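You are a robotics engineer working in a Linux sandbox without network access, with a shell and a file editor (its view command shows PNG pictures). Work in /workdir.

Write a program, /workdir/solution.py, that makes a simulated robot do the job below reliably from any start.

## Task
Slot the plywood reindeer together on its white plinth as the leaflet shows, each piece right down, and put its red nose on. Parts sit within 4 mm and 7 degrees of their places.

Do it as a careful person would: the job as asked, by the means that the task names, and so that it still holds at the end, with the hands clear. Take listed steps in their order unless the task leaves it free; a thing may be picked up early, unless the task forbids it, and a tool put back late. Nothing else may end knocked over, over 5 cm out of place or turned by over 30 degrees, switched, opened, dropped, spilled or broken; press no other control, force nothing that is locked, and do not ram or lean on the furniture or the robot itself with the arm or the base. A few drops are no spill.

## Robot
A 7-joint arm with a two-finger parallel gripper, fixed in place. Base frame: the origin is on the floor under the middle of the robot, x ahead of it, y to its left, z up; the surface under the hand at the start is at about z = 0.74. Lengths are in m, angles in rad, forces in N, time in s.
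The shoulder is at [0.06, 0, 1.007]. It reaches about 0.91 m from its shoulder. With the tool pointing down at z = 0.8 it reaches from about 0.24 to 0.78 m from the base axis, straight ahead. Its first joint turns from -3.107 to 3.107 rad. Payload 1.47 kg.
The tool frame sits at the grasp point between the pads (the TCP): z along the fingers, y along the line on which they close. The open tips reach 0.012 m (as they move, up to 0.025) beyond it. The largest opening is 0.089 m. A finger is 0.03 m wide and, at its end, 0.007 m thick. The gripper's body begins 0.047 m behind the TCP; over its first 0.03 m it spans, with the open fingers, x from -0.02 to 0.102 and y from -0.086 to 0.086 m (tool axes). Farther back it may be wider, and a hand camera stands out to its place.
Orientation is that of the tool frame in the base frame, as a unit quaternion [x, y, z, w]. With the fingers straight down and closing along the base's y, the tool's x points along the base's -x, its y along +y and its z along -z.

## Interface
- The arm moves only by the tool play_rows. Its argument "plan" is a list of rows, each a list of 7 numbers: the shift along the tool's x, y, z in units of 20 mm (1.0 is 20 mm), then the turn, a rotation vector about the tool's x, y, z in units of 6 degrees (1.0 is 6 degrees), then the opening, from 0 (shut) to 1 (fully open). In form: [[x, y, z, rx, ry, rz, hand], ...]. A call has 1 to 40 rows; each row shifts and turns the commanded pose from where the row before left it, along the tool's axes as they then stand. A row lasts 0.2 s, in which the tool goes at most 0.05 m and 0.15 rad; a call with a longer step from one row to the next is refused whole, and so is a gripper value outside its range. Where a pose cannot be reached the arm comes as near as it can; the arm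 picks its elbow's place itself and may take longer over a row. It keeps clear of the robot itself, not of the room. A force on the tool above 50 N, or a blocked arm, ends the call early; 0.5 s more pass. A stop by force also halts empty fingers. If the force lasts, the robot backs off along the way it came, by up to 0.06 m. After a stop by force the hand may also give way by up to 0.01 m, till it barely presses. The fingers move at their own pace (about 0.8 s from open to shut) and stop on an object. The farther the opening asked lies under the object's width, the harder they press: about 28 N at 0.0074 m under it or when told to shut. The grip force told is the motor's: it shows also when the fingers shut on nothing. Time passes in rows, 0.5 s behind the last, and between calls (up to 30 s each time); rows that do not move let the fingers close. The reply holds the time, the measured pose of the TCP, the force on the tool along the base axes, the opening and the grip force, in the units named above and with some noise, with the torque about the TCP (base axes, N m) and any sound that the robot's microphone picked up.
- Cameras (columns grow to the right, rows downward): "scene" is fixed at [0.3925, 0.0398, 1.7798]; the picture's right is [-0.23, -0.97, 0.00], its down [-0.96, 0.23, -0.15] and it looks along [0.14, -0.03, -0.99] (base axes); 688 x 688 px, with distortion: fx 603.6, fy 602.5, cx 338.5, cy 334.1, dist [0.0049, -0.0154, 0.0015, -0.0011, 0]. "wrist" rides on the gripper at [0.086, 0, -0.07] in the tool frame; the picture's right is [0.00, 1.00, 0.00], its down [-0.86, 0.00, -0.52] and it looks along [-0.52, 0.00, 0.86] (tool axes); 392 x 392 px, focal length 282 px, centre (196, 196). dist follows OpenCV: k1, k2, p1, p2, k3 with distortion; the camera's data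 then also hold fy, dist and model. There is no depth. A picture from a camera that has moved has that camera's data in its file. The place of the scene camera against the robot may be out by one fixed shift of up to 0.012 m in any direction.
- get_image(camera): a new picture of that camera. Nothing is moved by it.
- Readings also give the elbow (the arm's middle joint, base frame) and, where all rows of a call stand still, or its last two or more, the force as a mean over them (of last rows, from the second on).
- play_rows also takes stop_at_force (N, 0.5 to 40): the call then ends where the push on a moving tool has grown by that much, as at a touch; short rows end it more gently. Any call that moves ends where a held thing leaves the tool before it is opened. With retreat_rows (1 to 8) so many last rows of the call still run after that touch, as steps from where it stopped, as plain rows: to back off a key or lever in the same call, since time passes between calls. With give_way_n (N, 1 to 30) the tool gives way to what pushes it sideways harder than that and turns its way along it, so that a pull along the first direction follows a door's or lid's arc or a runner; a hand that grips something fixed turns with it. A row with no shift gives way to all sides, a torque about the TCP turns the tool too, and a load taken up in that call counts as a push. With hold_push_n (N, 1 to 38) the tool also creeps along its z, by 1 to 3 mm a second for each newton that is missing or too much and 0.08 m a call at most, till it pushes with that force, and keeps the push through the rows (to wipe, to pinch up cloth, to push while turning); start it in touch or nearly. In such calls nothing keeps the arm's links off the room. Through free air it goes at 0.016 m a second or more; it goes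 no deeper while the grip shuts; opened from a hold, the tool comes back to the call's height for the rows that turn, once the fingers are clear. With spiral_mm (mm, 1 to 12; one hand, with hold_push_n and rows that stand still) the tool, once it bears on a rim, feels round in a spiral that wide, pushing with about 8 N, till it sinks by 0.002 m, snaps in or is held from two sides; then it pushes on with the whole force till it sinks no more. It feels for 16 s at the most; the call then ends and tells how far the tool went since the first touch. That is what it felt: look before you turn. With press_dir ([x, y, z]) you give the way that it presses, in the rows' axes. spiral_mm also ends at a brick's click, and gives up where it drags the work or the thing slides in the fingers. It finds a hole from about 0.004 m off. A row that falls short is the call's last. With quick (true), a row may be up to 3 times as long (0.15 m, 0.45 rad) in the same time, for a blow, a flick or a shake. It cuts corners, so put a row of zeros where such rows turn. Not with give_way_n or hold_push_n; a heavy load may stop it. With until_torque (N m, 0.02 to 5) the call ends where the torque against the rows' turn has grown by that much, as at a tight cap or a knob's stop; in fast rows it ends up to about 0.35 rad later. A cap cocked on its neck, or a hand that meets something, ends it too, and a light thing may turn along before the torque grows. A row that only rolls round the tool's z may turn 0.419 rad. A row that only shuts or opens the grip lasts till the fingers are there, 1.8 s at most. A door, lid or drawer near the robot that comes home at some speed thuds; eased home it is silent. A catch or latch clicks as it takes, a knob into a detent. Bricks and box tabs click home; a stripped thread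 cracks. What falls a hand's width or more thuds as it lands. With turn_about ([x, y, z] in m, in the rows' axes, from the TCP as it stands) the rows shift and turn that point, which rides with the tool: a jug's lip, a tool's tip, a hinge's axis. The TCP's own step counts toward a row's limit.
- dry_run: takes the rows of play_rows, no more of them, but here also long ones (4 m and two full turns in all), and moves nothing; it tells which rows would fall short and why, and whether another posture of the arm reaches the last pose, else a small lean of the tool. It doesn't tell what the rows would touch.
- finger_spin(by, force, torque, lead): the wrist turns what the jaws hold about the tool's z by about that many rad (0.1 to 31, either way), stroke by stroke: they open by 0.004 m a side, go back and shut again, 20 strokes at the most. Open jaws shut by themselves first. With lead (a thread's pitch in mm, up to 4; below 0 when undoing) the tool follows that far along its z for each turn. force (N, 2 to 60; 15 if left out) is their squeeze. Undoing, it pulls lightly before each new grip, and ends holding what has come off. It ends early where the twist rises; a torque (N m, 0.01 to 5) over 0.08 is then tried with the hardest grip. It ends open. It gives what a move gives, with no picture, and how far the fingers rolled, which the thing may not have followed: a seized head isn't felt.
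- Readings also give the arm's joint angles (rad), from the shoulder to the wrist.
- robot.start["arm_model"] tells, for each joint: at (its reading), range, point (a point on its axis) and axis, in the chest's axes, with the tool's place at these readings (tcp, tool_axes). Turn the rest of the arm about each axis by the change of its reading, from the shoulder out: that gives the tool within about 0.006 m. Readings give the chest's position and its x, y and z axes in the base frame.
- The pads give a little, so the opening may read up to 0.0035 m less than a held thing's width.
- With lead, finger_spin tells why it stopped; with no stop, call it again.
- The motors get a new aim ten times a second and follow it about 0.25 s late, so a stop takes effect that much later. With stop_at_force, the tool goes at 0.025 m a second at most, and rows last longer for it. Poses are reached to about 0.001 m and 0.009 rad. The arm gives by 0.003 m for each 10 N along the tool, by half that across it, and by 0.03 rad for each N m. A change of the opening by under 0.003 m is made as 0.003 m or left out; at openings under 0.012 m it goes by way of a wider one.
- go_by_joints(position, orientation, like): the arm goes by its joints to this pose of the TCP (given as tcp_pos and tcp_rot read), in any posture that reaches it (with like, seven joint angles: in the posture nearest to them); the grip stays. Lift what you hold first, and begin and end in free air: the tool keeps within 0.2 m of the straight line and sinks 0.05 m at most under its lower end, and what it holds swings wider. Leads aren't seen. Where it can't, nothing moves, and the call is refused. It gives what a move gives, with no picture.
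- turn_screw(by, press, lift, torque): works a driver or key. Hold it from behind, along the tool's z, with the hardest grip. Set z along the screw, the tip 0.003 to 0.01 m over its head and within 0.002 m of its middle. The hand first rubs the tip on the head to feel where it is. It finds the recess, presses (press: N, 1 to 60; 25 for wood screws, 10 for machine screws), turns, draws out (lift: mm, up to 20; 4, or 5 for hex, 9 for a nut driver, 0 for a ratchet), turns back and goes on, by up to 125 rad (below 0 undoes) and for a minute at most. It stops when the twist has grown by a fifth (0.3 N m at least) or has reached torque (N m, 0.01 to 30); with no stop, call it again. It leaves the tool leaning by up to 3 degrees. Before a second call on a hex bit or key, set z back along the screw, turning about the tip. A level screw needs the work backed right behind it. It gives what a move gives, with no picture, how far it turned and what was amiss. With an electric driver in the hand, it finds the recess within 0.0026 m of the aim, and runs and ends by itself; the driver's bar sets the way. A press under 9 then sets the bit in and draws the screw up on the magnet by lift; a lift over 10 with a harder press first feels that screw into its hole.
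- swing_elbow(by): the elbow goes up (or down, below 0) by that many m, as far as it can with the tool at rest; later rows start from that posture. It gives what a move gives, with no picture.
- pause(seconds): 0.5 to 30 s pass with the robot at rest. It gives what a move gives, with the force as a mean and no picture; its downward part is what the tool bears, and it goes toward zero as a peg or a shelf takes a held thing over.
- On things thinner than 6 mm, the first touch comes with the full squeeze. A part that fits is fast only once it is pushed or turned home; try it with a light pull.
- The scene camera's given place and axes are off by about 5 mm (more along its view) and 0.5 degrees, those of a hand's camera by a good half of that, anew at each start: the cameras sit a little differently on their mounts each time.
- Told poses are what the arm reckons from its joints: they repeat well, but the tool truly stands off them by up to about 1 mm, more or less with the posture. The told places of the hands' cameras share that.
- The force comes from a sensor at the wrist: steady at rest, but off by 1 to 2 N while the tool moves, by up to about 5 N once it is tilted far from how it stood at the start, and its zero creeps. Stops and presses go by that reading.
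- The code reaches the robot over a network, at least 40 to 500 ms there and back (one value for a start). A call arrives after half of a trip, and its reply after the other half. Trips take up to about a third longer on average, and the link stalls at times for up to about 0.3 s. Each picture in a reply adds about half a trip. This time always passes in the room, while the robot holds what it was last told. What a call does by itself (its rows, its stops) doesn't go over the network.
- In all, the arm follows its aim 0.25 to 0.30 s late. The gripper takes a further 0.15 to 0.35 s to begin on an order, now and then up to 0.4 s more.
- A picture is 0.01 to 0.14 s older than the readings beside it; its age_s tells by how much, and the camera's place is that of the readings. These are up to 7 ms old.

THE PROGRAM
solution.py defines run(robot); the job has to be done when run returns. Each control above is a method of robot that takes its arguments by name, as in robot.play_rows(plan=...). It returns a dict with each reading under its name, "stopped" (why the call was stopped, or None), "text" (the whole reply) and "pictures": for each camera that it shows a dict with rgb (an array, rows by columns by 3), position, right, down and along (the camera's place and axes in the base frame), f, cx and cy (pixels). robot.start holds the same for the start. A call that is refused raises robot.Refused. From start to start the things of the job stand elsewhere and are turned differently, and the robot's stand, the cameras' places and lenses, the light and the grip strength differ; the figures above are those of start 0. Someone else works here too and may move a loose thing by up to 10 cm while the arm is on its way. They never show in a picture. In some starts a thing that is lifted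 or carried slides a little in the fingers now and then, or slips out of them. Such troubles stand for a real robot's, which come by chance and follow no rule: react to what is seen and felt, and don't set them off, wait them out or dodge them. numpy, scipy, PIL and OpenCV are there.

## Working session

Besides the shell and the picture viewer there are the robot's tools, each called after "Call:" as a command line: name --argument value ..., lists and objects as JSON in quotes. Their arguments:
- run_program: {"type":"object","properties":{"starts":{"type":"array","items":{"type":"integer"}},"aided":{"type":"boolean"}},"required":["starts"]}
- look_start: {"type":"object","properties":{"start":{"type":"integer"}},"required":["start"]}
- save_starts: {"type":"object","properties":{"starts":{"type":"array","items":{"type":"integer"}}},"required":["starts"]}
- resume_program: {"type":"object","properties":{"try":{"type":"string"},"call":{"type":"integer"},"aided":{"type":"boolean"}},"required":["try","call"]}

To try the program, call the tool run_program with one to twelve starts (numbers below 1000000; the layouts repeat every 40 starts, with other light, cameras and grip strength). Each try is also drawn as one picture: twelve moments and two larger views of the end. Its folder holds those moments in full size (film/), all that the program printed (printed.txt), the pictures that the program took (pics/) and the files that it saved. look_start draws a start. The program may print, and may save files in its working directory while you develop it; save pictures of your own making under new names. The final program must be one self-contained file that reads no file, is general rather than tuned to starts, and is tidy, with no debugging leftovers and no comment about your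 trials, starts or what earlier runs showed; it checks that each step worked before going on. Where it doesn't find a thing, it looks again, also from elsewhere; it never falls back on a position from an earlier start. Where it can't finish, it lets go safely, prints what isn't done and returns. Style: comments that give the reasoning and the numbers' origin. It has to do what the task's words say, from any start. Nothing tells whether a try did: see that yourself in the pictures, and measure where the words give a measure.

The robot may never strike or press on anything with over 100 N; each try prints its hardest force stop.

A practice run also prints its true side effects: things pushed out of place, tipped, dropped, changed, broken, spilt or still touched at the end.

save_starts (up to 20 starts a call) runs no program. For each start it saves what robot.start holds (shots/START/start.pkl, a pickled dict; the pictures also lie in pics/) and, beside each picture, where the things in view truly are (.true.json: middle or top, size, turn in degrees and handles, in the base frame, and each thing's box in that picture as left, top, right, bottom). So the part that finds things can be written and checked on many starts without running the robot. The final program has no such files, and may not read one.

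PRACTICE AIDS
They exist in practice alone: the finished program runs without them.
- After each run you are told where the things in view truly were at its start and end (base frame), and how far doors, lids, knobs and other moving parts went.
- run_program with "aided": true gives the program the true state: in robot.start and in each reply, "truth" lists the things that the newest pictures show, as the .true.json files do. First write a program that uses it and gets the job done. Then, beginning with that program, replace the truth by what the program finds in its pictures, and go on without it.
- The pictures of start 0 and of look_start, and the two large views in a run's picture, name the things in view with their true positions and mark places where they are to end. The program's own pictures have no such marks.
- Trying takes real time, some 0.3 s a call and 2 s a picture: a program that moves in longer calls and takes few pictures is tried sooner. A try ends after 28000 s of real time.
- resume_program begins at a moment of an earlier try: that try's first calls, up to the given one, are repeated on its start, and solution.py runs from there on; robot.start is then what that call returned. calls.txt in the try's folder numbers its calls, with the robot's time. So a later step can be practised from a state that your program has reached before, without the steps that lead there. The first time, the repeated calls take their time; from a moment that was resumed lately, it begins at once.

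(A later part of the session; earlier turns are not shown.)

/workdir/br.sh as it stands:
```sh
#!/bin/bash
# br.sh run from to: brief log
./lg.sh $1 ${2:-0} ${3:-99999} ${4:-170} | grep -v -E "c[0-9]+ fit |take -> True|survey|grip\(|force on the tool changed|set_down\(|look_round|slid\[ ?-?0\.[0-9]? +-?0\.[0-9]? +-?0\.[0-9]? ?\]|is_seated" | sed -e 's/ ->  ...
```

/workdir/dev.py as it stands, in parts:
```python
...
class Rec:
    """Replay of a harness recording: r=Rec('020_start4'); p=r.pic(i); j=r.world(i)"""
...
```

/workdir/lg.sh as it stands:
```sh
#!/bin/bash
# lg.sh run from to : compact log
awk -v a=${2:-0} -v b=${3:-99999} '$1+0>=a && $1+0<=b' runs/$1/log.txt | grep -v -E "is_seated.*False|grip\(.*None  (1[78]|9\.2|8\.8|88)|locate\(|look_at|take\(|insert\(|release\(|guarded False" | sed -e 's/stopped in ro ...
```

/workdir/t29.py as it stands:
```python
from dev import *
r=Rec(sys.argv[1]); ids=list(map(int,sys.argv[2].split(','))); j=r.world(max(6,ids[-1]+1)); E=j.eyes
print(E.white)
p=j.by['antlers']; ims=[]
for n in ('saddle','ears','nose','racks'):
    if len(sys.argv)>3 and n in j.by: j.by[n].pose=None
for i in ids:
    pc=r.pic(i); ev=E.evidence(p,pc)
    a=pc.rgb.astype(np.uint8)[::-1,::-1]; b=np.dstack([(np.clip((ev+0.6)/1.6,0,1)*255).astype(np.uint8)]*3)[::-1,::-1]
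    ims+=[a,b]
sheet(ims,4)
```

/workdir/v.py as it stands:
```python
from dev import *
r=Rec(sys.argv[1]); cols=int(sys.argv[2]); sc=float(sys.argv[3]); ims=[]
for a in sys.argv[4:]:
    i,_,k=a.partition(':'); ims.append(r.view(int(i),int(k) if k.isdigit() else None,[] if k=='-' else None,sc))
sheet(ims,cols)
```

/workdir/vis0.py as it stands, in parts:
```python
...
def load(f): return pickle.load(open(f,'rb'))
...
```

```bash
cd /workdir && ./lg.sh 036_start27 0 99999 170 | sed -n '/FORCED DROP antlers/,$p' | grep -E "antlers" | head -24; echo; ./lg.sh 036_start25 0 99999 170 | sed -n '/FORCED DROP antlers/,$p' | grep -E "antlers" | head -12; echo;  ./br.sh 036_start29 | sed -n '/FORCED/,$p' | head -16; grep -E "choose\(saddle" runs/036_start29/log.txt | sed -e 's/  */ /g'
```

```text
 864.9 c425 FORCED DROP antlers 0.95 [ 603.4 -83. 1044.7] spin8 lean2
 900.0 c449 search(antlers, [#104 #105 #106 #107 #108 #109]) -> 0.18 (2.6s) antlers: [741.7 313.2 758.6] yaw-10.5 tilt90.0 err[242.7 512.2 9.6] T:yaw-9.0 tilt96
 900.0 c449 locate RAISED Setback('the antlers was not found')
 936.3 c472 search(antlers, [#110 #111 #112 #113 #114 #115]) -> 0.77 (2.3s) antlers: [747.8 314.2 781.9] yaw-169.2 tilt93.6 err[248.8 513.2 32.9] T:yaw-9.0 tilt96
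 950.3 c478 fit antlers [#116 #117] 0.19 moved[ 1.2 -3.2 -2.1 0.3 6.5 -0.9]
 950.3 c478 search(antlers, [#116 #117]) -> 0.00 antlers: [749.1 311. 779.4] yaw172.1 tilt87.4 err[250.1 510. 30.4] T:yaw-9.0 tilt96
 950.3 c478 locate RAISED Setback('the antlers was not found')
 990.1 c503 search(antlers, [#118 #119 #120 #121 #122 #123]) -> 0.70 (2.1s) antlers: [749.7 306.9 772. ] yaw36.3 tilt71.8 err[250.7 505.9 23. ] T:yaw-9.0 tilt96
1003.6 c509 fit antlers [#124 #125] 0.13 moved[-0.2 -1.4 0.1 3.2 2.7 7. ]
1003.6 c509 search(antlers, [#124 #125]) -> 0.00 antlers: [749.3 305.5 772.1] yaw38.9 tilt72.5 err[250.3 504.5 23.1] T:yaw-9.0 tilt96
1003.6 c509 locate RAISED Setback('the antlers was not found')
1044.6 c534 search(antlers, [#126 #127 #128 #129 #130 #131]) -> 0.78 (2.5s) antlers: [748.1 312.5 781.6] yaw166.9 tilt85.6 err[249.1 511.5 32.6] T:yaw-9.0 tilt96
1059.6 c540 fit antlers [#132 #133] 0.19 moved[ 1.4 -1.7 -2.6 0.6 -1.1 -0.8]
1059.6 c540 search(antlers, [#132 #133]) -> 0.00 antlers: [749.4 310.8 779.1] yaw169.6 tilt86.5 err[250.4 509.8 30.1] T:yaw-9.0 tilt96
1059.6 c540 locate RAISED Setback('the antlers was not found')
1099.2 c565 search(antlers, [#134 #135 #136 #137 #138 #139]) -> 0.68 (2.4s) antlers: [751.9 307. 768.1] yaw-135.3 tilt66.4 err[252.9 506. 19.1] T:yaw-9.0 tilt96
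1113.0 c571 fit antlers [#140 #141] 0.08 moved[ 1. -1.1 -1.5 0.1 -2.6 2.2]
1113.0 c571 search(antlers, [#140 #141]) -> 0.00 antlers: [752.9 305.7 766.7] yaw-136.5 tilt68.6 err[253.9 504.7 17.7] T:yaw-9.0 tilt96
1113.0 c571 locate RAISED Setback('the antlers was not found')

 714.0 c372 FORCED DROP antlers 0.37 [ 460.2 -80.2 1044.6] spin10 lean1
 749.8 c396 search(antlers, [#91 #92 #93 #94 #95 #96]) -> 0.70 (2.1s) antlers: [699.9 361.6 775.9] yaw-111.9 tilt60.2 err[260.9 488.6 31.9] T:yaw-147.0 tilt90
 763.9 c402 fit antlers [#97 #98] 0.22 moved[ 1.4 2.8 0.7 -0.5 2.1 4.1]
 763.9 c402 search(antlers, [#97 #98]) -> 0.26 antlers: [707.6 391.5 820.8] yaw-89.0 tilt0.6 err[268.6 518.5 76.8] T:yaw-147.0 tilt90
 763.9 c402 locate RAISED Setback('the antlers was not found')
 803.4 c427 search(antlers, [#99 #100 #101 #102 #103 #104]) -> 0.96 (2.2s) antlers: [ 437.4 -128.4 746.1] yaw122.1 tilt90.0 err[-1.6 -1.4 2.1] T:yaw-147.0 tilt90
 816.2 c433 fit antlers [#105 #106] 0.92 moved[ 1.4 1.9 -0.3 0. 0. 0.2]
 816.2 c433 locate -> None antlers: [ 438.8 -126.5 745.8] yaw122.1 tilt89.9 err[-0.2 0.5 1.8] T:yaw-147.0 tilt90
 816.2 c434 choose(antlers) -> <SEAT grip(w44 c62 tip[-23.8 -4.5 54.5] z[ 2. 9. -5.]) to [551.9 -0.3 987.6] spin-76 lean63> 
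 823.6 c438 fit antlers [#107] 0.88 moved[-0. -0.5 0.2 0.2 -0.2 0. ]
 830.6 c442 fit antlers [#108] 0.85 moved[ 0.2 -0.1 0.2 -0. 0.4 0. ]
 833.4 c444 fit antlers [#109] 0.86 moved[-0.1 -0. 0.2 -0. 0.1 0.1]

 253.3 c140 FORCED DROP saddle 0.77 [ 605.6 19.6 1015.9] spin-2 lean10
 285.7 c165 search(saddle, [#35 #36 #37 #38 #39 #40]) -> 0.99 (1.8s) saddle: [589.6 -21.2 798.7] yaw-100.9 tilt13.4 err[-1.4 0.8 0.7] T tilt13
 305.0 c172 locate saddle: [590.1 -22.4 798.1] yaw-100.8 tilt12.8 err[-0.9 -0.4 0.1] T tilt13
 323.4 c182 take -> False 
 323.4 c182 put_aside(saddle)
 334.2 c186 put_aside RAISED Setback('there is no room to set the saddle down')
 334.2 c186 put_aside(saddle)
 336.5 c189 put_aside RAISED Setback('there is no room to set the saddle down')
 336.5 c189 put_aside(saddle)
 338.8 c192 put_aside RAISED Setback('there is no room to set the saddle down')
 338.8 c192 put_aside(saddle)
 341.1 c195 put_aside RAISED Setback('there is no room to set the saddle down')
 341.1 c195 put_aside(saddle)
 343.4 c198 put_aside RAISED Setback('there is no room to set the saddle down')
 343.4 c198 put_aside(saddle)
 345.7 c201 put_aside RAISED Setback('there is no room to set the saddle down')
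 229.8 c127 choose(saddle) -> <SEAT grip(w9 c6 tip[21.3 0. 14.2] z[ -2. 0. -10.]) to [605.3 18.9 880.7] spin-2 lean10> 
 305.0 c173 choose(saddle) -> <REST grip(w20 c52 tip[21.8 -3.2 24.9] z[-3. 5. -8.]) to [469.8 36.5 786.8] spin1 lean22> (4.5s) 
```

```bash
cd /workdir && python3 t29.py 036_start27 104,105,106,109
```

```text
[-0.01 -0.02]
```

View /workdir/m.png

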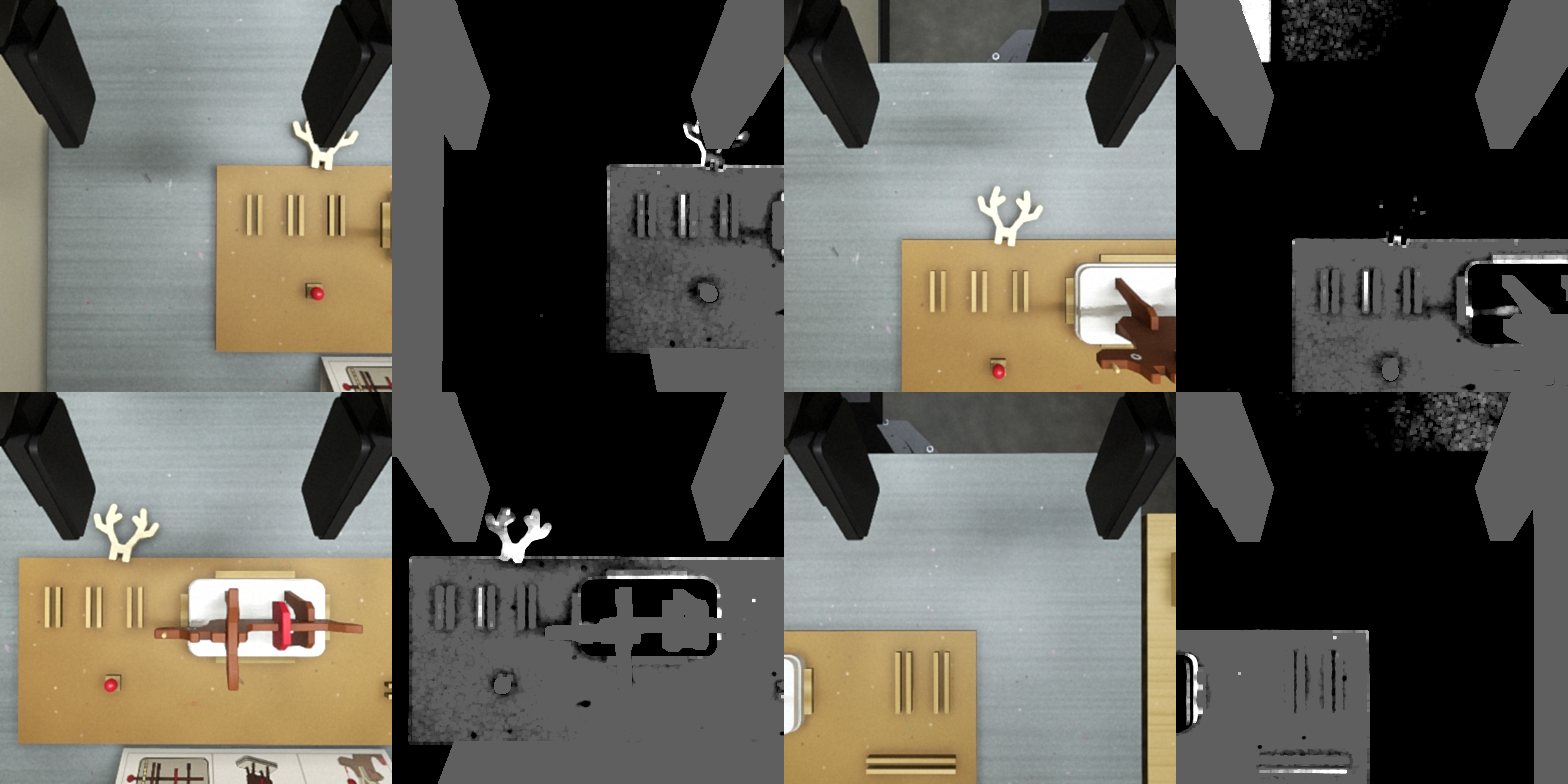

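```bash
cd /workdir && ./lg.sh 036_start30 0 99999 170 | sed -n '/FORCED DROP saddle/,/FORCED DROP ears/p' | grep -E "saddle|left the" | head -30; echo; ./br.sh 036_start34 | sed -n '/FORCED DROP nose/,$p' | head -24;  grep -E "choose\(nose" runs/036_start34/log.txt | sed -e 's/  */ /g' | head -5
```

```text
 297.7 c187 FORCED DROP saddle 0.75 [ 610.2 18.1 1017.2] spin-2 lean11
 327.0 c212 search(saddle, [#46 #47 #48 #49 #50 #51]) -> 0.97 (1.6s) saddle: [747.8 -11.7 776.4] yaw-0.2 tilt118.5 err[-1.2 0.3 0.4] T:yaw-90.0 tilt119
 341.0 c218 fit saddle [#52 #53] 0.98 moved[ 0.2 0.6 -1. -0.5 -0.2 -0.4]
 341.0 c218 locate -> None saddle: [748. -11.2 775.4] yaw0.7 tilt118.7 err[-1. 0.8 -0.6] T:yaw-90.0 tilt119
 341.0 c219 choose(saddle) -> <REST grip(w9 c6 tip[14.3 0. 29. ] z[-9. 0. 5.]) to [414.2 -10.5 790.4] spin1 lean40> (5.7s) 
 353.0 c223 fit saddle [#54] 1.00 moved[-0. -0.3 0.1 0.3 0.1 0.2]
 358.5 c227 fit saddle [#55] 1.00 moved[-0. 0.2 -0. -0. -0. -0. ]
 360.6 c229 fit saddle [#56] 1.00 moved[-0. -0.1 -0. 0. -0. -0.1]
 360.6 c229 track(saddle) -> #56 slid[-0. -0.1 -0. ] [ 0. -0. -0.1] saddle*: [748.2 -11.5 800.6] yaw0.4 tilt118.4 err[-0.8 0.5 -0.4] T:yaw-90.0 tilt119
 360.6 c231 !stopped row 4: the held thing left the tool [ 0. -0.3 0.1]
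 392.7 c256 search(saddle, [#57 #58 #59 #60 #61 #62]) -> 0.55 (1.5s) saddle: [763. -11.8 773.8] yaw178.9 tilt74.5 err[-2. 1.2 1.8] T:yaw-89.0 tilt180
 410.9 c263 fit saddle [#63 #64] 0.21 moved[ 3.1 1.6 -2.3 2.9 -2.7 -1.9]
 410.9 c263 search(saddle, [#63 #64]) -> 0.32 saddle: [762.1 -9.5 776.3] yaw-151.4 tilt106.4 err[-2.9 3.5 4.3] T:yaw-89.0 tilt180
 410.9 c263 locate RAISED Setback('the saddle was not found')
 443.6 c288 search(saddle, [#65 #66 #67 #68 #69 #70]) -> 0.62 (1.5s) saddle: [759.6 -11.8 776.9] yaw-18.7 tilt95.7 err[-5.4 1.2 4.9] T:yaw-89.0 tilt180
 459.3 c294 fit saddle [#71 #72] 0.46 moved[ 1.1 -1.1 -0.3 5.5 1.9 -4.7]
 459.3 c294 search(saddle, [#71 #72]) -> 0.52 saddle: [763.6 -9.8 766.3] yaw29.8 tilt68.7 err[-1.4 3.2 -5.7] T:yaw-89.0 tilt180
 459.3 c294 locate RAISED Setback('the saddle was not found')
 490.1 c319 search(saddle, [#73 #74 #75 #76 #77 #78]) -> 0.59 (1.6s) saddle: [762.8 -11.7 774.5] yaw-178.1 tilt74.1 err[-2.2 1.3 2.5] T:yaw-89.0 tilt180
 511.8 c326 fit saddle [#79 #80] 0.23 moved[ 0.9 -0.2 0.2 3.6 -8. 0.9]
 511.8 c326 search(saddle, [#79 #80]) -> 0.28 saddle: [763.5 -7.8 772.8] yaw18.3 tilt90.0 err[-1.5 5.2 0.8] T:yaw-89.0 tilt180
 511.8 c326 locate RAISED Setback('the saddle was not found')
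 544.3 c351 search(saddle, [#81 #82 #83 #84 #85 #86]) -> 0.63 (1.5s) saddle: [759.6 -11.8 777.4] yaw-21.5 tilt95.3 err[-5.4 1.2 5.4] T:yaw-89.0 tilt180
 560.0 c357 fit saddle [#87 #88] 0.43 moved[ 0.9 -1.4 -0.4 5.6 1.4 -5.1]
 560.0 c357 search(saddle, [#87 #88]) -> 0.53 saddle: [763.5 -9.8 766.4] yaw-150.4 tilt68.5 err[-1.5 3.2 -5.6] T:yaw-89.0 tilt180
 560.0 c357 locate RAISED Setback('the saddle was not found')
 594.0 c382 search(saddle, [#89 #90 #91 #92 #93 #94]) -> 0.65 (1.4s) saddle: [760.9 -13.2 778.1] yaw35.4 tilt93.7 err[-4.1 -0.2 6.1] T:yaw-89.0 tilt180
 607.4 c388 fit saddle [#95 #96] 0.43 moved[-1.4 2.1 -2. -3.3 2.9 4.7]
 607.4 c388 search(saddle, [#95 #96]) -> 0.95 saddle: [764.6 -11.9 771.1] yaw1.1 tilt179.7 err[-0.4 1.1 -0.9] T:yaw-89.0 tilt180
 617.7 c394 fit saddle [#97 #98] 0.99 moved[ 0.1 -0.1 0.2 0.1 -0.2 0.2]

 633.8 c454 FORCED DROP nose 0.24 [ 677.9 -212.4 1003.9] spin3 lean0
 665.4 c479 search(nose, [#94 #95 #96 #97 #98 #99]) -> 0.95 nose: [ 605.1 -117.9 760.7] yaw-30.3 tilt0.0 err[0.1 0.1 1.7] T tilt130
 680.5 c485 locate nose: [ 605.7 -118.2 761.3] yaw-30.3 tilt0.0 err[ 0.7 -0.2 2.3] T tilt130
 700.4 c503 find_axis(nose, [#102 #103 #104 #105 #106 #107]) nose: [ 605. -118.1 759.7] yaw163.6 tilt125.2 err[ 0. -0.1 0.7] T tilt130
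 733.7 c519 guarded True off [ 0.6 -0.2 0.2] [-0.2 0. 0.2]
 745.1 c528 locate nose: [ 401.2 -284.2 750.9] yaw5.4 tilt111.4 err[ 0.2 -0.2 1.9] T tilt146
 777.0 c547 find_axis(nose, [#114 #115 #116 #117 #118 #119]) nose: [ 401.3 -284.5 750.5] yaw-8.5 tilt144.8 err[ 0.3 -0.5 1.5] T tilt146
 790.7 c552 raise_elbow(144.83) 
 808.5 c564 guarded True off [0.2 0. 1.3] [-0.1 0.2 0.6]
 820.4 c573 locate nose: [ 403.2 -285.8 750.4] yaw65.5 tilt85.5 err[0.2 0.2 0.4] T tilt88
 823.9 c576 raise_elbow(73.81) 
 835.2 c586 !short row 1
 836.2 c586 raise_elbow(71.61) 
 852.6 c594 raise_elbow(118.30) 
 852.6 c595 find_axis(nose, [#126 #127 #128 #129 #130 #131]) nose: [ 403.2 -285.7 750.4] yaw58.5 tilt86.8 err[0.2 0.3 0.4] T tilt88
 863.5 c600 !short row 1
 866.7 c600 raise_elbow(185.44) 
 894.4 c621 locate nose: [ 402.5 -286. 751.4] yaw-8.5 tilt35.8 err[ 0.5 -1. 1.4] T tilt56
 920.2 c639 find_axis(nose, [#138 #139 #140 #141 #142 #143]) nose: [ 402.4 -285.7 751.1] yaw5.4 tilt55.8 err[ 0.4 -0.7 1.1] T tilt56
 930.6 c644 !short row 1
 932.0 c644 raise_elbow(94.16) 
 944.1 c654 !short row 1
 945.2 c654 raise_elbow(91.59) 
 955.2 c662 !short row 1
 614.3 c441 choose(nose) -> <SEAT grip(w21 c0 tip[ 0. -0. 1.5] z[ 0. -0. -10.]) to [ 582.5 -113. 952.8] spin-73 lean0> 
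 700.4 c504 choose(nose) -> <REST grip(w21 c227 tip[6.5 8.6 5.7] z[-3. 9. 4.]) to [ 411.1 -294.8 771.3] spin6 lean0> (3.0s) 
 777.0 c548 choose(nose) -> <REST grip(w21 c27 tip[-1.3 4.1 -1.8] z[-1. 10. -1.]) to [ 411.1 -294.8 771.4] spin6 lean0> (2.3s) 
 852.6 c596 choose(nose) -> <REST grip(w21 c27 tip[7.6 0.8 0.4] z[-3. 5. -8.]) to [ 411.1 -294.8 771.5] spin6 lean0> (2.1s) 
 920.2 c640 choose(nose) -> <REST grip(w21 c27 tip[-0.3 -9. 1.9] z[ -2. 2. -10.]) to [ 411.1 -294.8 770.6] spin6 lean0> (2.3s) 
```

```bash
cd /workdir && ./lg.sh 036_start34 915 1060 230 | grep -v " fit " | head -40; grep -E "take\(" runs/036_start34/log.txt | tail -9 | sed -e 's/  */ /g'; python3 - <<'E'
from dev import *
d=pickle.load(open('/workdir/runs/036_start34/rec.pkl','rb')); J=d['joints']
for row in J[(J[:,0]>=640)&(J[:,0]<=690)]: print(int(row[0]),row[2:9].round(2),(row[9:12]*1000).round(),(row[12:]*1000).round())
E
```

```text
 920.2 c639 find_axis(nose, [#138 #139 #140 #141 #142 #143]) -> None nose: [ 402.4 -285.7 751.1] yaw5.4 tilt55.8 err[ 0.4 -0.7 1.1] T:yaw60.0 tilt56
 920.2 c640 choose(nose) -> <REST grip(w21 c27 tip[-0.3 -9. 1.9] z[ -2. 2. -10.]) to [ 411.1 -294.8 770.6] spin6 lean0> (2.3s) 
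 924.8 c641 grip(30.00) -> None 30.0
 930.6 c644 !short row 1
 932.0 c644 raise_elbow(94.16) -> None 
 937.5 c648 grip(0) -> None 19.5
 939.7 c650 take -> True 
 939.7 c651 track(nose) -> #146 slid[-0.1 0. -0.1] [ 0. 0. -0.] nose*: [ 402.6 -284.2 774.8] yaw5.6 tilt55.8 err[-0.4 0.8 0.8] T:yaw55.0 tilt56
 944.1 c654 !short row 1
 945.2 c654 raise_elbow(91.59) -> None 
 945.2 c654 set_down(nose, <REST grip(w21 c27 tip[-0.3 -9. 1.9] z[ -2. 2. -10.]) to [ 411.1 -294.8 770.6] spin6 lean0>)
 945.2 c655 track(nose) -> #147 slid[-0. 0.1 -0. ] [0. 0. 0.] nose*: [ 401.9 -290.6 792. ] yaw56.3 tilt14.4 err[-0.1 -0.6 0. ] T:yaw127.0 tilt13
 951.4 c658 grip(28.10) -> None 28.4
 955.2 c662 !short row 1
 956.4 c662 raise_elbow(79.93) -> None 
 962.8 c667 !short row 1
 964.1 c667 raise_elbow(137.62) -> None 
 964.1 c668 locate -> None nose: [ 404.2 -292. 750.4] yaw56.4 tilt14.4 err[ 0.2 -0. 1.4] T:yaw128.0 tilt0
 966.7 c671 !short row 1
 968.0 c671 raise_elbow(72.53) -> None 
 968.0 c673 !dry would fall short: row 14, 15, 16, 17 (row 14: joint 5, 6 at its end (1 is at the shoulder); short by 0.005 m and 0.105 rad; another posture of the arm reaches the last pose)
 968.0 c674 !dry would fall short: row 19, 20, 21 (row 19: joint 6, 7 at its end (1 is at the shoulder); short by 0.004 m and 0.105 rad; another posture of the arm reaches the last pose)
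 973.6 c677 !short row 1
 974.6 c677 raise_elbow(176.66) -> None 
 974.6 c679 !dry would fall short: row 1, 2, 3 (row 1: joint 6, 7 at its end (1 is at the shoulder); short by 0.005 m and 0.052 rad; another posture of the arm reaches the last pose)
 974.6 c680 !dry would fall short: row 1, 2, 3, 4, 5 (row 1: joint 6, 7 at its end (1 is at the shoulder); short by 0.006 m and 0.052 rad; another posture of the arm reaches the last pose)
 974.6 c681 !dry would fall short: row 3, 4, 5, 6, 7 (row 3: joint 6, 7 at its end (1 is at the shoulder); short by 0.003 m and 0.035 rad; another posture of the arm reaches the last pose)
 974.6 c682 !dry would fall short: row 2, 3, 4, 5, 6, 7 (row 2: joint 6, 7 at its end (1 is at the shoulder); short by 0.004 m and 0.07 rad; another posture of the arm reaches the last pose)
 974.6 c683 !dry would fall short: row 2, 3, 4, 5, 6, 7, 8, 9 (row 2: joint 6, 7 at its end (1 is at the shoulder); short by 0.008 m and 0.087 rad; another posture of the arm reaches the last pose)
 974.6 c684 !dry would fall short: row 9, 10, 11, 12 (row 9: joint 6, 7 at its end (1 is at the shoulder); short by 0.005 m and 0.087 rad; another posture of the arm reaches the last pose)
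 974.6 c685 !dry would fall short: row 2, 3, 4, 5, 6, 7, 8, 9, 10, 11, 12 (row 2: joint 6, 7 at its end (1 is at the shoulder); short by 0.003 m and 0.087 rad; another posture of the arm reaches the last pose)
 974.6 c686 !dry would fall short: row 5, 6, 7, 8, 9, 10, 11, 12, 13, 14 (row 5: joint 6, 7 at its end (1 is at the shoulder); short by 0.005 m and 0.035 rad; another posture of the arm reaches the last pose)
 980.5 c689 !short row 1
 981.6 c689 raise_elbow(187.61) -> None 
 985.7 c693 !short row 1
 986.9 c693 raise_elbow(155.53) -> None 
 986.9 c695 !dry would fall short: row 35, 36, 37, 38, 39, 40 (row 35: joint 7 at its end (1 is at the shoulder); short by 0.003 m and 0.105 rad; another posture of the arm reaches the last pose)
 986.9 c696 !dry would fall short: row 31, 32, 33, 34, 35, 36, 37, 38, 39, 40 (row 31: joint 7 at its end (1 is at the shoulder); short by 0.003 m and 0.122 rad; another posture of the arm reaches the last pose)
 994.4 c702 !short row 1
 995.7 c702 raise_elbow(202.64) -> None 
 614.3 c441 take(nose, grip(w21 c0 tip[ 0. -0. 1.5] z[ 0. -0. -10.]), [ 0. 0. 25.])
 700.4 c504 take(nose, grip(w21 c227 tip[6.5 8.6 5.7] z[-3. 9. 4.]), [ 0. 0. 25.])
 777.0 c548 take(nose, grip(w21 c27 tip[-1.3 4.1 -1.8] z[-1. 10. -1.]), [ 0. 0. 25.])
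 852.6 c596 take(nose, grip(w21 c27 tip[7.6 0.8 0.4] z[-3. 5. -8.]), [ 0. 0. 25.])
 920.2 c640 take(nose, grip(w21 c27 tip[-0.3 -9. 1.9] z[ -2. 2. -10.]), [ 0. 0. 25.])
 995.7 c709 take(nose, grip(w21 c27 tip[-0.4 8. 0.7] z[-1. -3. -9.]), [ 0. 0. 25.])
1067.8 c776 take(nose, grip(w21 c27 tip[2.4 7.6 0.7] z[ 0. -3. -9.]), [ 0. 0. 25.])
1138.8 c843 take(nose, grip(w21 c27 tip[2.4 7.6 0.7] z[ 0. -3. -9.]), [ 0. 0. 25.])
1216.8 c924 take(nose, grip(w21 c27 tip[-10.5 -0.1 12.3] z[-7. -1. -7.]), [ 0. 0. 25.])
641 [-1.42 -0.09  0.43  2.69  1.36  0.58  0.95] [ 322. -287.  824.] [  85.  -18. 1303.]
643 [ 0.61  0.76 -0.8   2.17  2.48 -0.45 -0.99] [ 402. -251.  799.] [ 268.  100. 1195.]
644 [ 0.18  0.58 -0.27  2.27  1.92 -0.69 -0.5 ] [ 402. -251.  799.] [ 261.   23. 1225.]
646 [ 0.19  0.57 -0.27  2.27  1.93 -0.69 -0.51] [ 403. -250.  800.] [ 261.   23. 1226.]
647 [ 0.17  0.67 -0.32  2.25  1.82 -0.6  -0.4 ] [ 403. -278.  772.] [ 281.   21. 1205.]
648 [ 0.17  0.67 -0.32  2.25  1.82 -0.6  -0.4 ] [ 403. -278.  772.] [ 281.   21. 1205.]
650 [ 0.14  0.6  -0.3   2.25  1.87 -0.64 -0.51] [ 403. -278.  796.] [ 267.   14. 1221.]
653 [-1.18  0.77  0.76  1.63  2.53 -1.   -2.84] [ 411. -296.  811.] [ 181. -200. 1191.]
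654 [-1.09  0.72  0.61  1.61  2.66 -0.96 -2.94] [ 411. -296.  811.] [ 191. -186. 1199.]
656 [-1.14  0.77  0.7   1.63  2.56 -0.95 -2.85] [ 412. -294.  796.] [ 188. -198. 1188.]
657 [-1.19  0.85  0.79  1.67  2.41 -0.94 -2.74] [ 412. -296.  770.] [ 185. -214. 1172.]
658 [-1.2   0.85  0.79  1.67  2.41 -0.94 -2.74] [ 412. -296.  770.] [ 185. -214. 1172.]
659 [-1.23  0.8   0.85  1.65  2.45 -1.01 -2.77] [ 411. -296.  810.] [ 175. -207. 1187.]
661 [-1.36  0.68  0.98  1.74  2.46 -0.99 -2.76] [ 411. -296.  858.] [ 145. -193. 1217.]
662 [-1.16  0.56  0.66  1.71  2.73 -0.91 -2.97] [ 411. -296.  858.] [ 165. -163. 1233.]
663 [-1.18  0.56  0.66  1.71  2.73 -0.91 -2.98] [ 411. -295.  858.] [ 164. -164. 1233.]
666 [-1.54  1.02  0.98  1.35  2.73 -1.23 -1.7 ] [ 371. -345.  840.] [ 111. -264. 1135.]
667 [-1.38  0.89  0.61  1.34  3.05 -1.18 -1.93] [ 372. -345.  840.] [ 138. -245. 1158.]
670 [-1.06  0.61  0.61  1.64  2.62 -1.04 -1.31] [ 400. -300.  858.] [ 186. -164. 1222.]
671 [-0.75  0.55  0.15  1.61  2.92 -0.98 -1.55] [ 400. -300.  858.] [ 210. -130. 1229.]
676 [-1.21  1.21  1.34  1.36  1.98 -1.59 -3.06] [ 442. -292.  851.] [ 207. -242. 1099.]
677 [-1.21  1.21  1.34  1.36  1.98 -1.59 -3.06] [ 442. -292.  851.] [ 207. -242. 1099.]
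688 [-1.16  1.3   0.94  0.7   2.58 -1.65 -2.19] [ 404. -354.  839.] [ 215. -249. 1055.]
689 [-1.12  1.27  0.79  0.68  2.71 -1.63 -2.25] [ 404. -355.  839.] [ 220. -246. 1058.]
```

```bash
cd /workdir && ./lg.sh 036_start34 995 1260 200 | grep -v -E " fit |!dry|survey|look_round|grip\([0-9]" | head -40; python3 - <<'E'
from dev import *
r=Rec('036_start34'); d=pickle.load(open('/workdir/runs/036_start34/rec.pkl','rb')); J=d['joints']
for row in J[((J[:,0]>=546)&(J[:,0]<=566))|((J[:,0]>=770)&(J[:,0]<=790))]: print(int(row[0]),row[2:9].round(2),(row[9:12]*1000).round(),(row[12:]*1000).round())
E
```

```text
 995.7 c702 raise_elbow(202.64) -> None 
 995.7 c703 find_axis(nose, [#150 #151 #152 #153 #154 #155]) -> None nose: [ 404.3 -292.7 750.1] yaw-2.7 tilt48.0 err[ 0.3 -0.7 1.1] T:yaw128.0 tilt0
 995.7 c709 choose(nose) -> <REST grip(w21 c27 tip[-0.4 8. 0.7] z[-1. -3. -9.]) to [ 393.8 -284.8 771. ] spin6 lean0> (2.5s) 
1003.6 c713 !short row 1
1004.8 c713 raise_elbow(178.31) -> None 
1012.8 c719 take -> True 
1012.8 c720 track(nose) -> #158 slid[-0.1 0. -0.1] [-0. 0. 0.] nose*: [ 404.1 -292.8 775.2] yaw-2.5 tilt48.0 err[ 0.1 -0.8 1.2] T:yaw128.0 tilt0
1016.8 c723 !short row 1
1018.0 c723 raise_elbow(96.07) -> None 
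1018.0 c723 set_down(nose, <REST grip(w21 c27 tip[-0.4 8. 0.7] z[-1. -3. -9.]) to [ 393.8 -284.8 771. ] spin6 lean0>)
1018.0 c724 track(nose) -> #159 slid[-0.1 0. -0.1] [-0. 0. -0.] nose*: [ 403.1 -290.4 791.8] yaw60.5 tilt18.0 err[ 0.1 -1.4 0.8] T:yaw-169.0 tilt30
1019.9 c726 !stopped row 11: the force on the tool changed by as much as was asked [-0.4 0.3 0.2]
1022.7 c726 guarded True off [-0.2 0.1 -0.2] [-0.4 0.3 0.2]
1027.6 c731 !short row 1
1028.8 c731 raise_elbow(80.17) -> None 
1035.6 c736 !short row 1
1036.7 c736 raise_elbow(135.20) -> None 
1036.7 c737 locate -> None nose: [ 411.1 -291.3 750.5] yaw60.9 tilt18.9 err[ 0.1 -0.3 1.5] T:yaw-174.0 tilt0
1039.3 c740 !short row 1
1040.3 c740 raise_elbow(79.47) -> None 
1045.7 c746 !short row 1
1046.7 c746 raise_elbow(180.84) -> None 
1052.7 c758 !short row 1
1053.7 c758 raise_elbow(188.69) -> None 
1057.8 c762 !short row 1
1059.0 c762 raise_elbow(156.13) -> None 
1066.4 c771 !short row 1
1067.8 c771 raise_elbow(204.72) -> None 
1067.8 c772 find_axis(nose, [#162 #163 #164 #165 #166 #167]) -> None nose: [ 410.7 -291.7 750.2] yaw-2.7 tilt48.0 err[-0.3 -0.7 1.2] T:yaw-174.0 tilt0
1067.8 c776 choose(nose) -> <REST grip(w21 c27 tip[2.4 7.6 0.7] z[ 0. -3. -9.]) to [ 393.8 -284.8 770.9] spin6 lean0> (1.9s) 
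1074.2 c780 !short row 1
1075.5 c780 raise_elbow(163.57) -> None 
1083.0 c786 take -> True 
1083.0 c787 track(nose) -> #170 slid[-0.1 -0. -0. ] [-0. 0. 0.] nose*: [ 411.1 -292.3 773.8] yaw-2.7 tilt47.8 err[ 0.1 -1.3 0.8] T:yaw-174.0 tilt0
1087.4 c790 !short row 1
1088.8 c790 raise_elbow(112.62) -> None 
1088.8 c790 set_down(nose, <REST grip(w21 c27 tip[2.4 7.6 0.7] z[ 0. -3. -9.]) to [ 393.8 -284.8 770.9] spin6 lean0>)
1088.8 c791 track(nose) -> #171 slid[-0.1 -0. -0.1] [-0. 0. 0.] nose*: [ 402.5 -289.4 792.3] yaw73.7 tilt18.5 err[ 0.5 -0.4 0.3] T:yaw-101.0 tilt30
1090.9 c793 !stopped row 10: the force on the tool changed by as much as was asked [-0.4 0.7 0.3]
1093.5 c793 guarded True off [0.3 0.6 1.7] [-0.4 0.7 0.3]
546 [-0.41 -0.1  -0.58  2.7   1.29  0.5   0.98] [ 321. -286.  824.] [  62.  -32. 1303.]
549 [-0.41 -0.1  -0.58  2.7   1.29  0.5   0.98] [ 321. -286.  824.] [  62.  -32. 1303.]
551 [-2.03 -1.14  1.95  2.43  0.08  0.51  1.8 ] [ 414. -239.  790.] [ 225.  225. 1111.]
552 [-2.91 -0.43  2.74  2.34 -1.14  0.99  2.64] [ 413. -239.  790.] [ 227.   19. 1253.]
554 [-2.9  -0.44  2.73  2.33 -1.14  1.    2.64] [ 414. -238.  789.] [ 229.   20. 1251.]
555 [-2.7  -0.59  2.42  2.34 -1.08  0.77  2.6 ] [ 404. -272.  770.] [ 252.   54. 1228.]
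556 [-2.7  -0.59  2.42  2.34 -1.08  0.77  2.6 ] [ 404. -272.  770.] [ 252.   53. 1228.]
558 [-2.61 -0.54  2.33  2.37 -1.05  0.78  2.54] [ 404. -272.  795.] [ 235.   60. 1240.]
561 [-2.94 -0.34  2.24  2.26  0.42  0.71 -0.48] [ 411. -295.  812.] [ 194.  -15. 1273.]
563 [-2.88 -0.44  2.17  2.25  0.56  0.72 -0.57] [ 411. -295.  797.] [ 217.   -2. 1260.]
564 [-2.85 -0.55  2.16  2.24  0.74  0.71 -0.7 ] [ 412. -295.  772.] [ 244.    9. 1241.]
565 [-2.85 -0.55  2.16  2.24  0.74  0.71 -0.7 ] [ 411. -295.  772.] [ 244.    9. 1241.]
566 [-2.74 -0.48  2.02  2.24  0.63  0.78 -0.62] [ 411. -295.  812.] [ 220.   17. 1257.]
770 [-1.59  1.42  1.35  1.08  2.46 -1.49 -1.65] [ 370. -361.  823.] [ 106. -292. 1039.]
771 [-1.46  1.2   0.81  1.04  2.97 -1.39 -1.95] [ 371. -361.  823.] [ 130. -280. 1079.]
777 [-1.46  1.2   0.81  1.04  2.97 -1.39 -1.95] [ 371. -361.  823.] [ 130. -280. 1079.]
779 [-1.36  1.2   0.95  1.16  2.72 -1.35 -1.9 ] [ 405. -312.  806.] [ 160. -269. 1085.]
780 [-1.25  1.09  0.63  1.14  3.01 -1.31 -2.09] [ 405. -312.  806.] [ 179. -255. 1104.]
782 [-1.25  1.1   0.64  1.14  3.02 -1.31 -2.09] [ 406. -311.  806.] [ 178. -256. 1103.]
783 [-1.34  1.19  0.87  1.24  2.78 -1.24 -1.93] [ 410. -293.  772.] [ 164. -268. 1084.]
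784 [-1.34  1.19  0.87  1.24  2.78 -1.24 -1.93] [ 410. -293.  773.] [ 164. -268. 1084.]
786 [-1.37  1.18  0.95  1.25  2.73 -1.28 -1.87] [ 411. -294.  796.] [ 158. -268. 1091.]
789 [-1.42  0.88  1.12  1.79  2.24 -1.09 -2.59] [ 394. -284.  812.] [ 142. -231. 1176.]
790 [-1.13  0.65  0.62  1.73  2.68 -0.91 -2.93] [ 394. -284.  812.] [ 179. -178. 1214.]
```

```bash
cd /workdir && ./lg.sh 036_start34 1130 1260 200 | grep -v -E " fit |!dry|survey|grip\([0-9]|raise_elbow|short row" | tail -22;  tail -22 runs/036_start34/calls.txt | cut -c1-60 | tr '\n' ';'; python3 - <<'E'
from dev import *
r=Rec('036_start34'); d=pickle.load(open('/workdir/runs/036_start34/rec.pkl','rb')); J=d['joints']
for row in J[-16:]: print(int(row[0]),row[2:9].round(2),(row[9:12]*1000).round(),(row[12:]*1000).round())
import glob
for f in sorted(glob.glob('runs/03[24]*/rec.pkl')):
    J=pickle.load(open(f,'rb'))['joints']; print(f[5:16],abs(J[:,[2,4,6,8]]).max(0).round(1),J[:,7].min().round(2))
E
python3 v.py 036_start34 3 1.3 150:- 151:- 152:- 153:- 154:- 155:-
```

```text
1216.8 c917 find_axis(nose, [#188 #189 #190 #191 #192 #193]) -> None nose: [ 409.1 -297.2 750.5] yaw-4.2 tilt46.9 err[ 0.1 -0.2 1.5] T:yaw-22.0 tilt0
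1216.8 c924 choose(nose) -> <REST grip(w21 c27 tip[-10.5 -0.1 12.3] z[-7. -1. -7.]) to [ 403.6 -290.5 773.1] spin6 lean30> (2.2s) 
1237.1 c934 take -> True 
1237.1 c935 track(nose) -> #196 slid[-0.2 -0. -0.1] [-0. -0. 0.] nose*: [ 408.5 -298. 775.6] yaw-4.1 tilt47.0 err[-0.5 0. 1.6] T:yaw-22.0 tilt0
1241.2 c938 set_down(nose, <REST grip(w21 c27 tip[-10.5 -0.1 12.3] z[-7. -1. -7.]) to [ 403.6 -290.5 773.1] spin6 lean30>)
1241.2 c939 track(nose) -> #197 slid[-0.2 0. -0.1] [-0. -0. 0.] nose*: [ 401.6 -289.2 789.6] yaw-31.8 tilt19.7 err[-0.4 -0.2 0.6] T:yaw-53.0 tilt29
1242.7 c941 !stopped row 13: the force on the tool changed by as much as was asked [0.3 0.7 0.7]
1245.9 c941 guarded True off [-1. 1.9 1.5] [0.3 0.7 0.7]
1248.2 c943 release RAISED Setback('the arm fell short of its goal')
1248.2 c943 set_down RAISED Setback('the arm fell short of its goal')
1249.0 c944 look_round()
1249.9 c945 look_round RAISED Setback('the arm fell short of its goal')
1250.8 c946 look_round()
1251.7 c947 look_round RAISED Setback('the arm fell short of its goal')
1252.5 c948 look_round()
1253.5 c949 look_round RAISED Setback('the arm fell short of its goal')
1254.3 c950 look_round()
1255.2 c951 look_round RAISED Setback('the arm fell short of its goal')
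1256.0 c952 look_round()
1256.9 c953 look_round RAISED Setback('the arm fell short of its goal')
1257.7 c954 finish()
1258.6 c955 END cpu 76
934 1237.1 s play_rows;935 1237.2 s get_image;936 1237.5 s dry_run;937 1240.3 s play_rows;938 1241.2 s swing_elbow;939 1241.4 s get_image;940 1242.7 s play_rows;941 1245.9 s play_rows;942 1247.2 s play_rows;943 1248.2 s play_rows;944 1249.0 s play_rows;945 1249.9 s play_rows;946 1250.8 s play_rows;947 1251.7 s play_rows;948 1252.5 s play_rows;949 1253.5 s play_rows;950 1254.3 s play_rows;951 1255.2 s play_rows;952 1256.0 s play_rows;953 1256.9 s play_rows;954 1257.7 s play_rows;955 1258.6 s play_rows;940 [-0.86  1.24  0.55  0.87  2.62 -1.66 -3.04] [ 402. -289.  803.] [ 272. -202. 1061.]
941 [-0.84  1.31  0.56  0.81  2.6  -1.65 -3.04] [ 403. -289.  774.] [ 277. -202. 1038.]
942 [-0.84  1.31  0.56  0.81  2.6  -1.65 -3.04] [ 403. -289.  774.] [ 277. -202. 1038.]
943 [-0.84  1.31  0.55  0.8   2.61 -1.66 -3.04] [ 406. -290.  782.] [ 278. -200. 1041.]
944 [-0.84  1.3   0.56  0.8   2.61 -1.66 -3.04] [ 406. -290.  786.] [ 277. -200. 1043.]
945 [-0.85  1.23  0.54  0.86  2.64 -1.66 -3.04] [ 405. -289.  805.] [ 273. -201. 1061.]
946 [-0.84  1.23  0.54  0.85  2.64 -1.67 -3.04] [ 406. -289.  808.] [ 274. -200. 1061.]
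947 [-0.83  1.16  0.48  0.91  2.7  -1.66 -3.06] [ 404. -288.  828.] [ 271. -196. 1082.]
948 [-0.83  1.14  0.48  0.91  2.7  -1.65 -3.05] [ 406. -287.  832.] [ 270. -196. 1085.]
949 [-0.84  1.12  0.48  0.94  2.71 -1.66 -3.05] [ 404. -286.  841.] [ 267. -196. 1092.]
950 [-0.84  1.11  0.49  0.94  2.71 -1.65 -3.05] [ 404. -286.  843.] [ 266. -196. 1095.]
951 [-0.85  1.09  0.5   0.96  2.71 -1.66 -3.04] [ 403. -285.  856.] [ 264. -195. 1103.]
952 [-0.85  1.08  0.5   0.96  2.71 -1.66 -3.04] [ 404. -285.  858.] [ 263. -194. 1105.]
953 [-0.84  1.04  0.44  0.98  2.76 -1.66 -3.07] [ 402. -284.  867.] [ 262. -190. 1114.]
954 [-0.84  1.03  0.44  0.98  2.76 -1.66 -3.06] [ 403. -284.  871.] [ 261. -190. 1116.]
955 [-0.85  1.    0.45  1.01  2.77 -1.65 -3.06] [ 402. -283.  879.] [ 258. -189. 1125.]
032_start15 [1.4 0.7 1.  2.3] 0.38
032_start16 [1.  0.8 0.9 2.5] 0.7
032_start18 [1.  0.5 0.7 2.2] 0.47
032_start19 [1.  0.5 0.6 2.3] 0.72
032_start20 [1.2 1.1 1.1 2.7] 0.61
032_start22 [1.  0.7 0.7 2.4] 0.6
032_start23 [1.  0.8 0.7 2.4] 0.66
032_start24 [1.  0.6 0.7 2.5] 0.66
034_start25 [1.  0.6 0.7 2.3] 0.68
034_start26 [1.  0.9 0.7 2.3] 0.72
034_start27 [1.  0.8 0.7 2.4] 0.73
034_start28 [1.1 0.6 1.3 2.5] 0.51
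034_start29 [1.  0.8 0.7 2.4] 0.56
034_start30 [1.  0.6 0.7 2.2] 0.72
034_start31 [1.3 1.  1.  2.5] 0.73
034_start32 [1.  0.5 0.7 2.2] 0.46
034_start33 [1.3 0.9 1.4 2.8] 0.4
034_start34 [1.  0.6 0.8 2.2] 0.73
034_start35 [1.  0.4 0.7 2.2] 0.73
034_start36 [1.  0.6 0.7 2.3] 0.73
```

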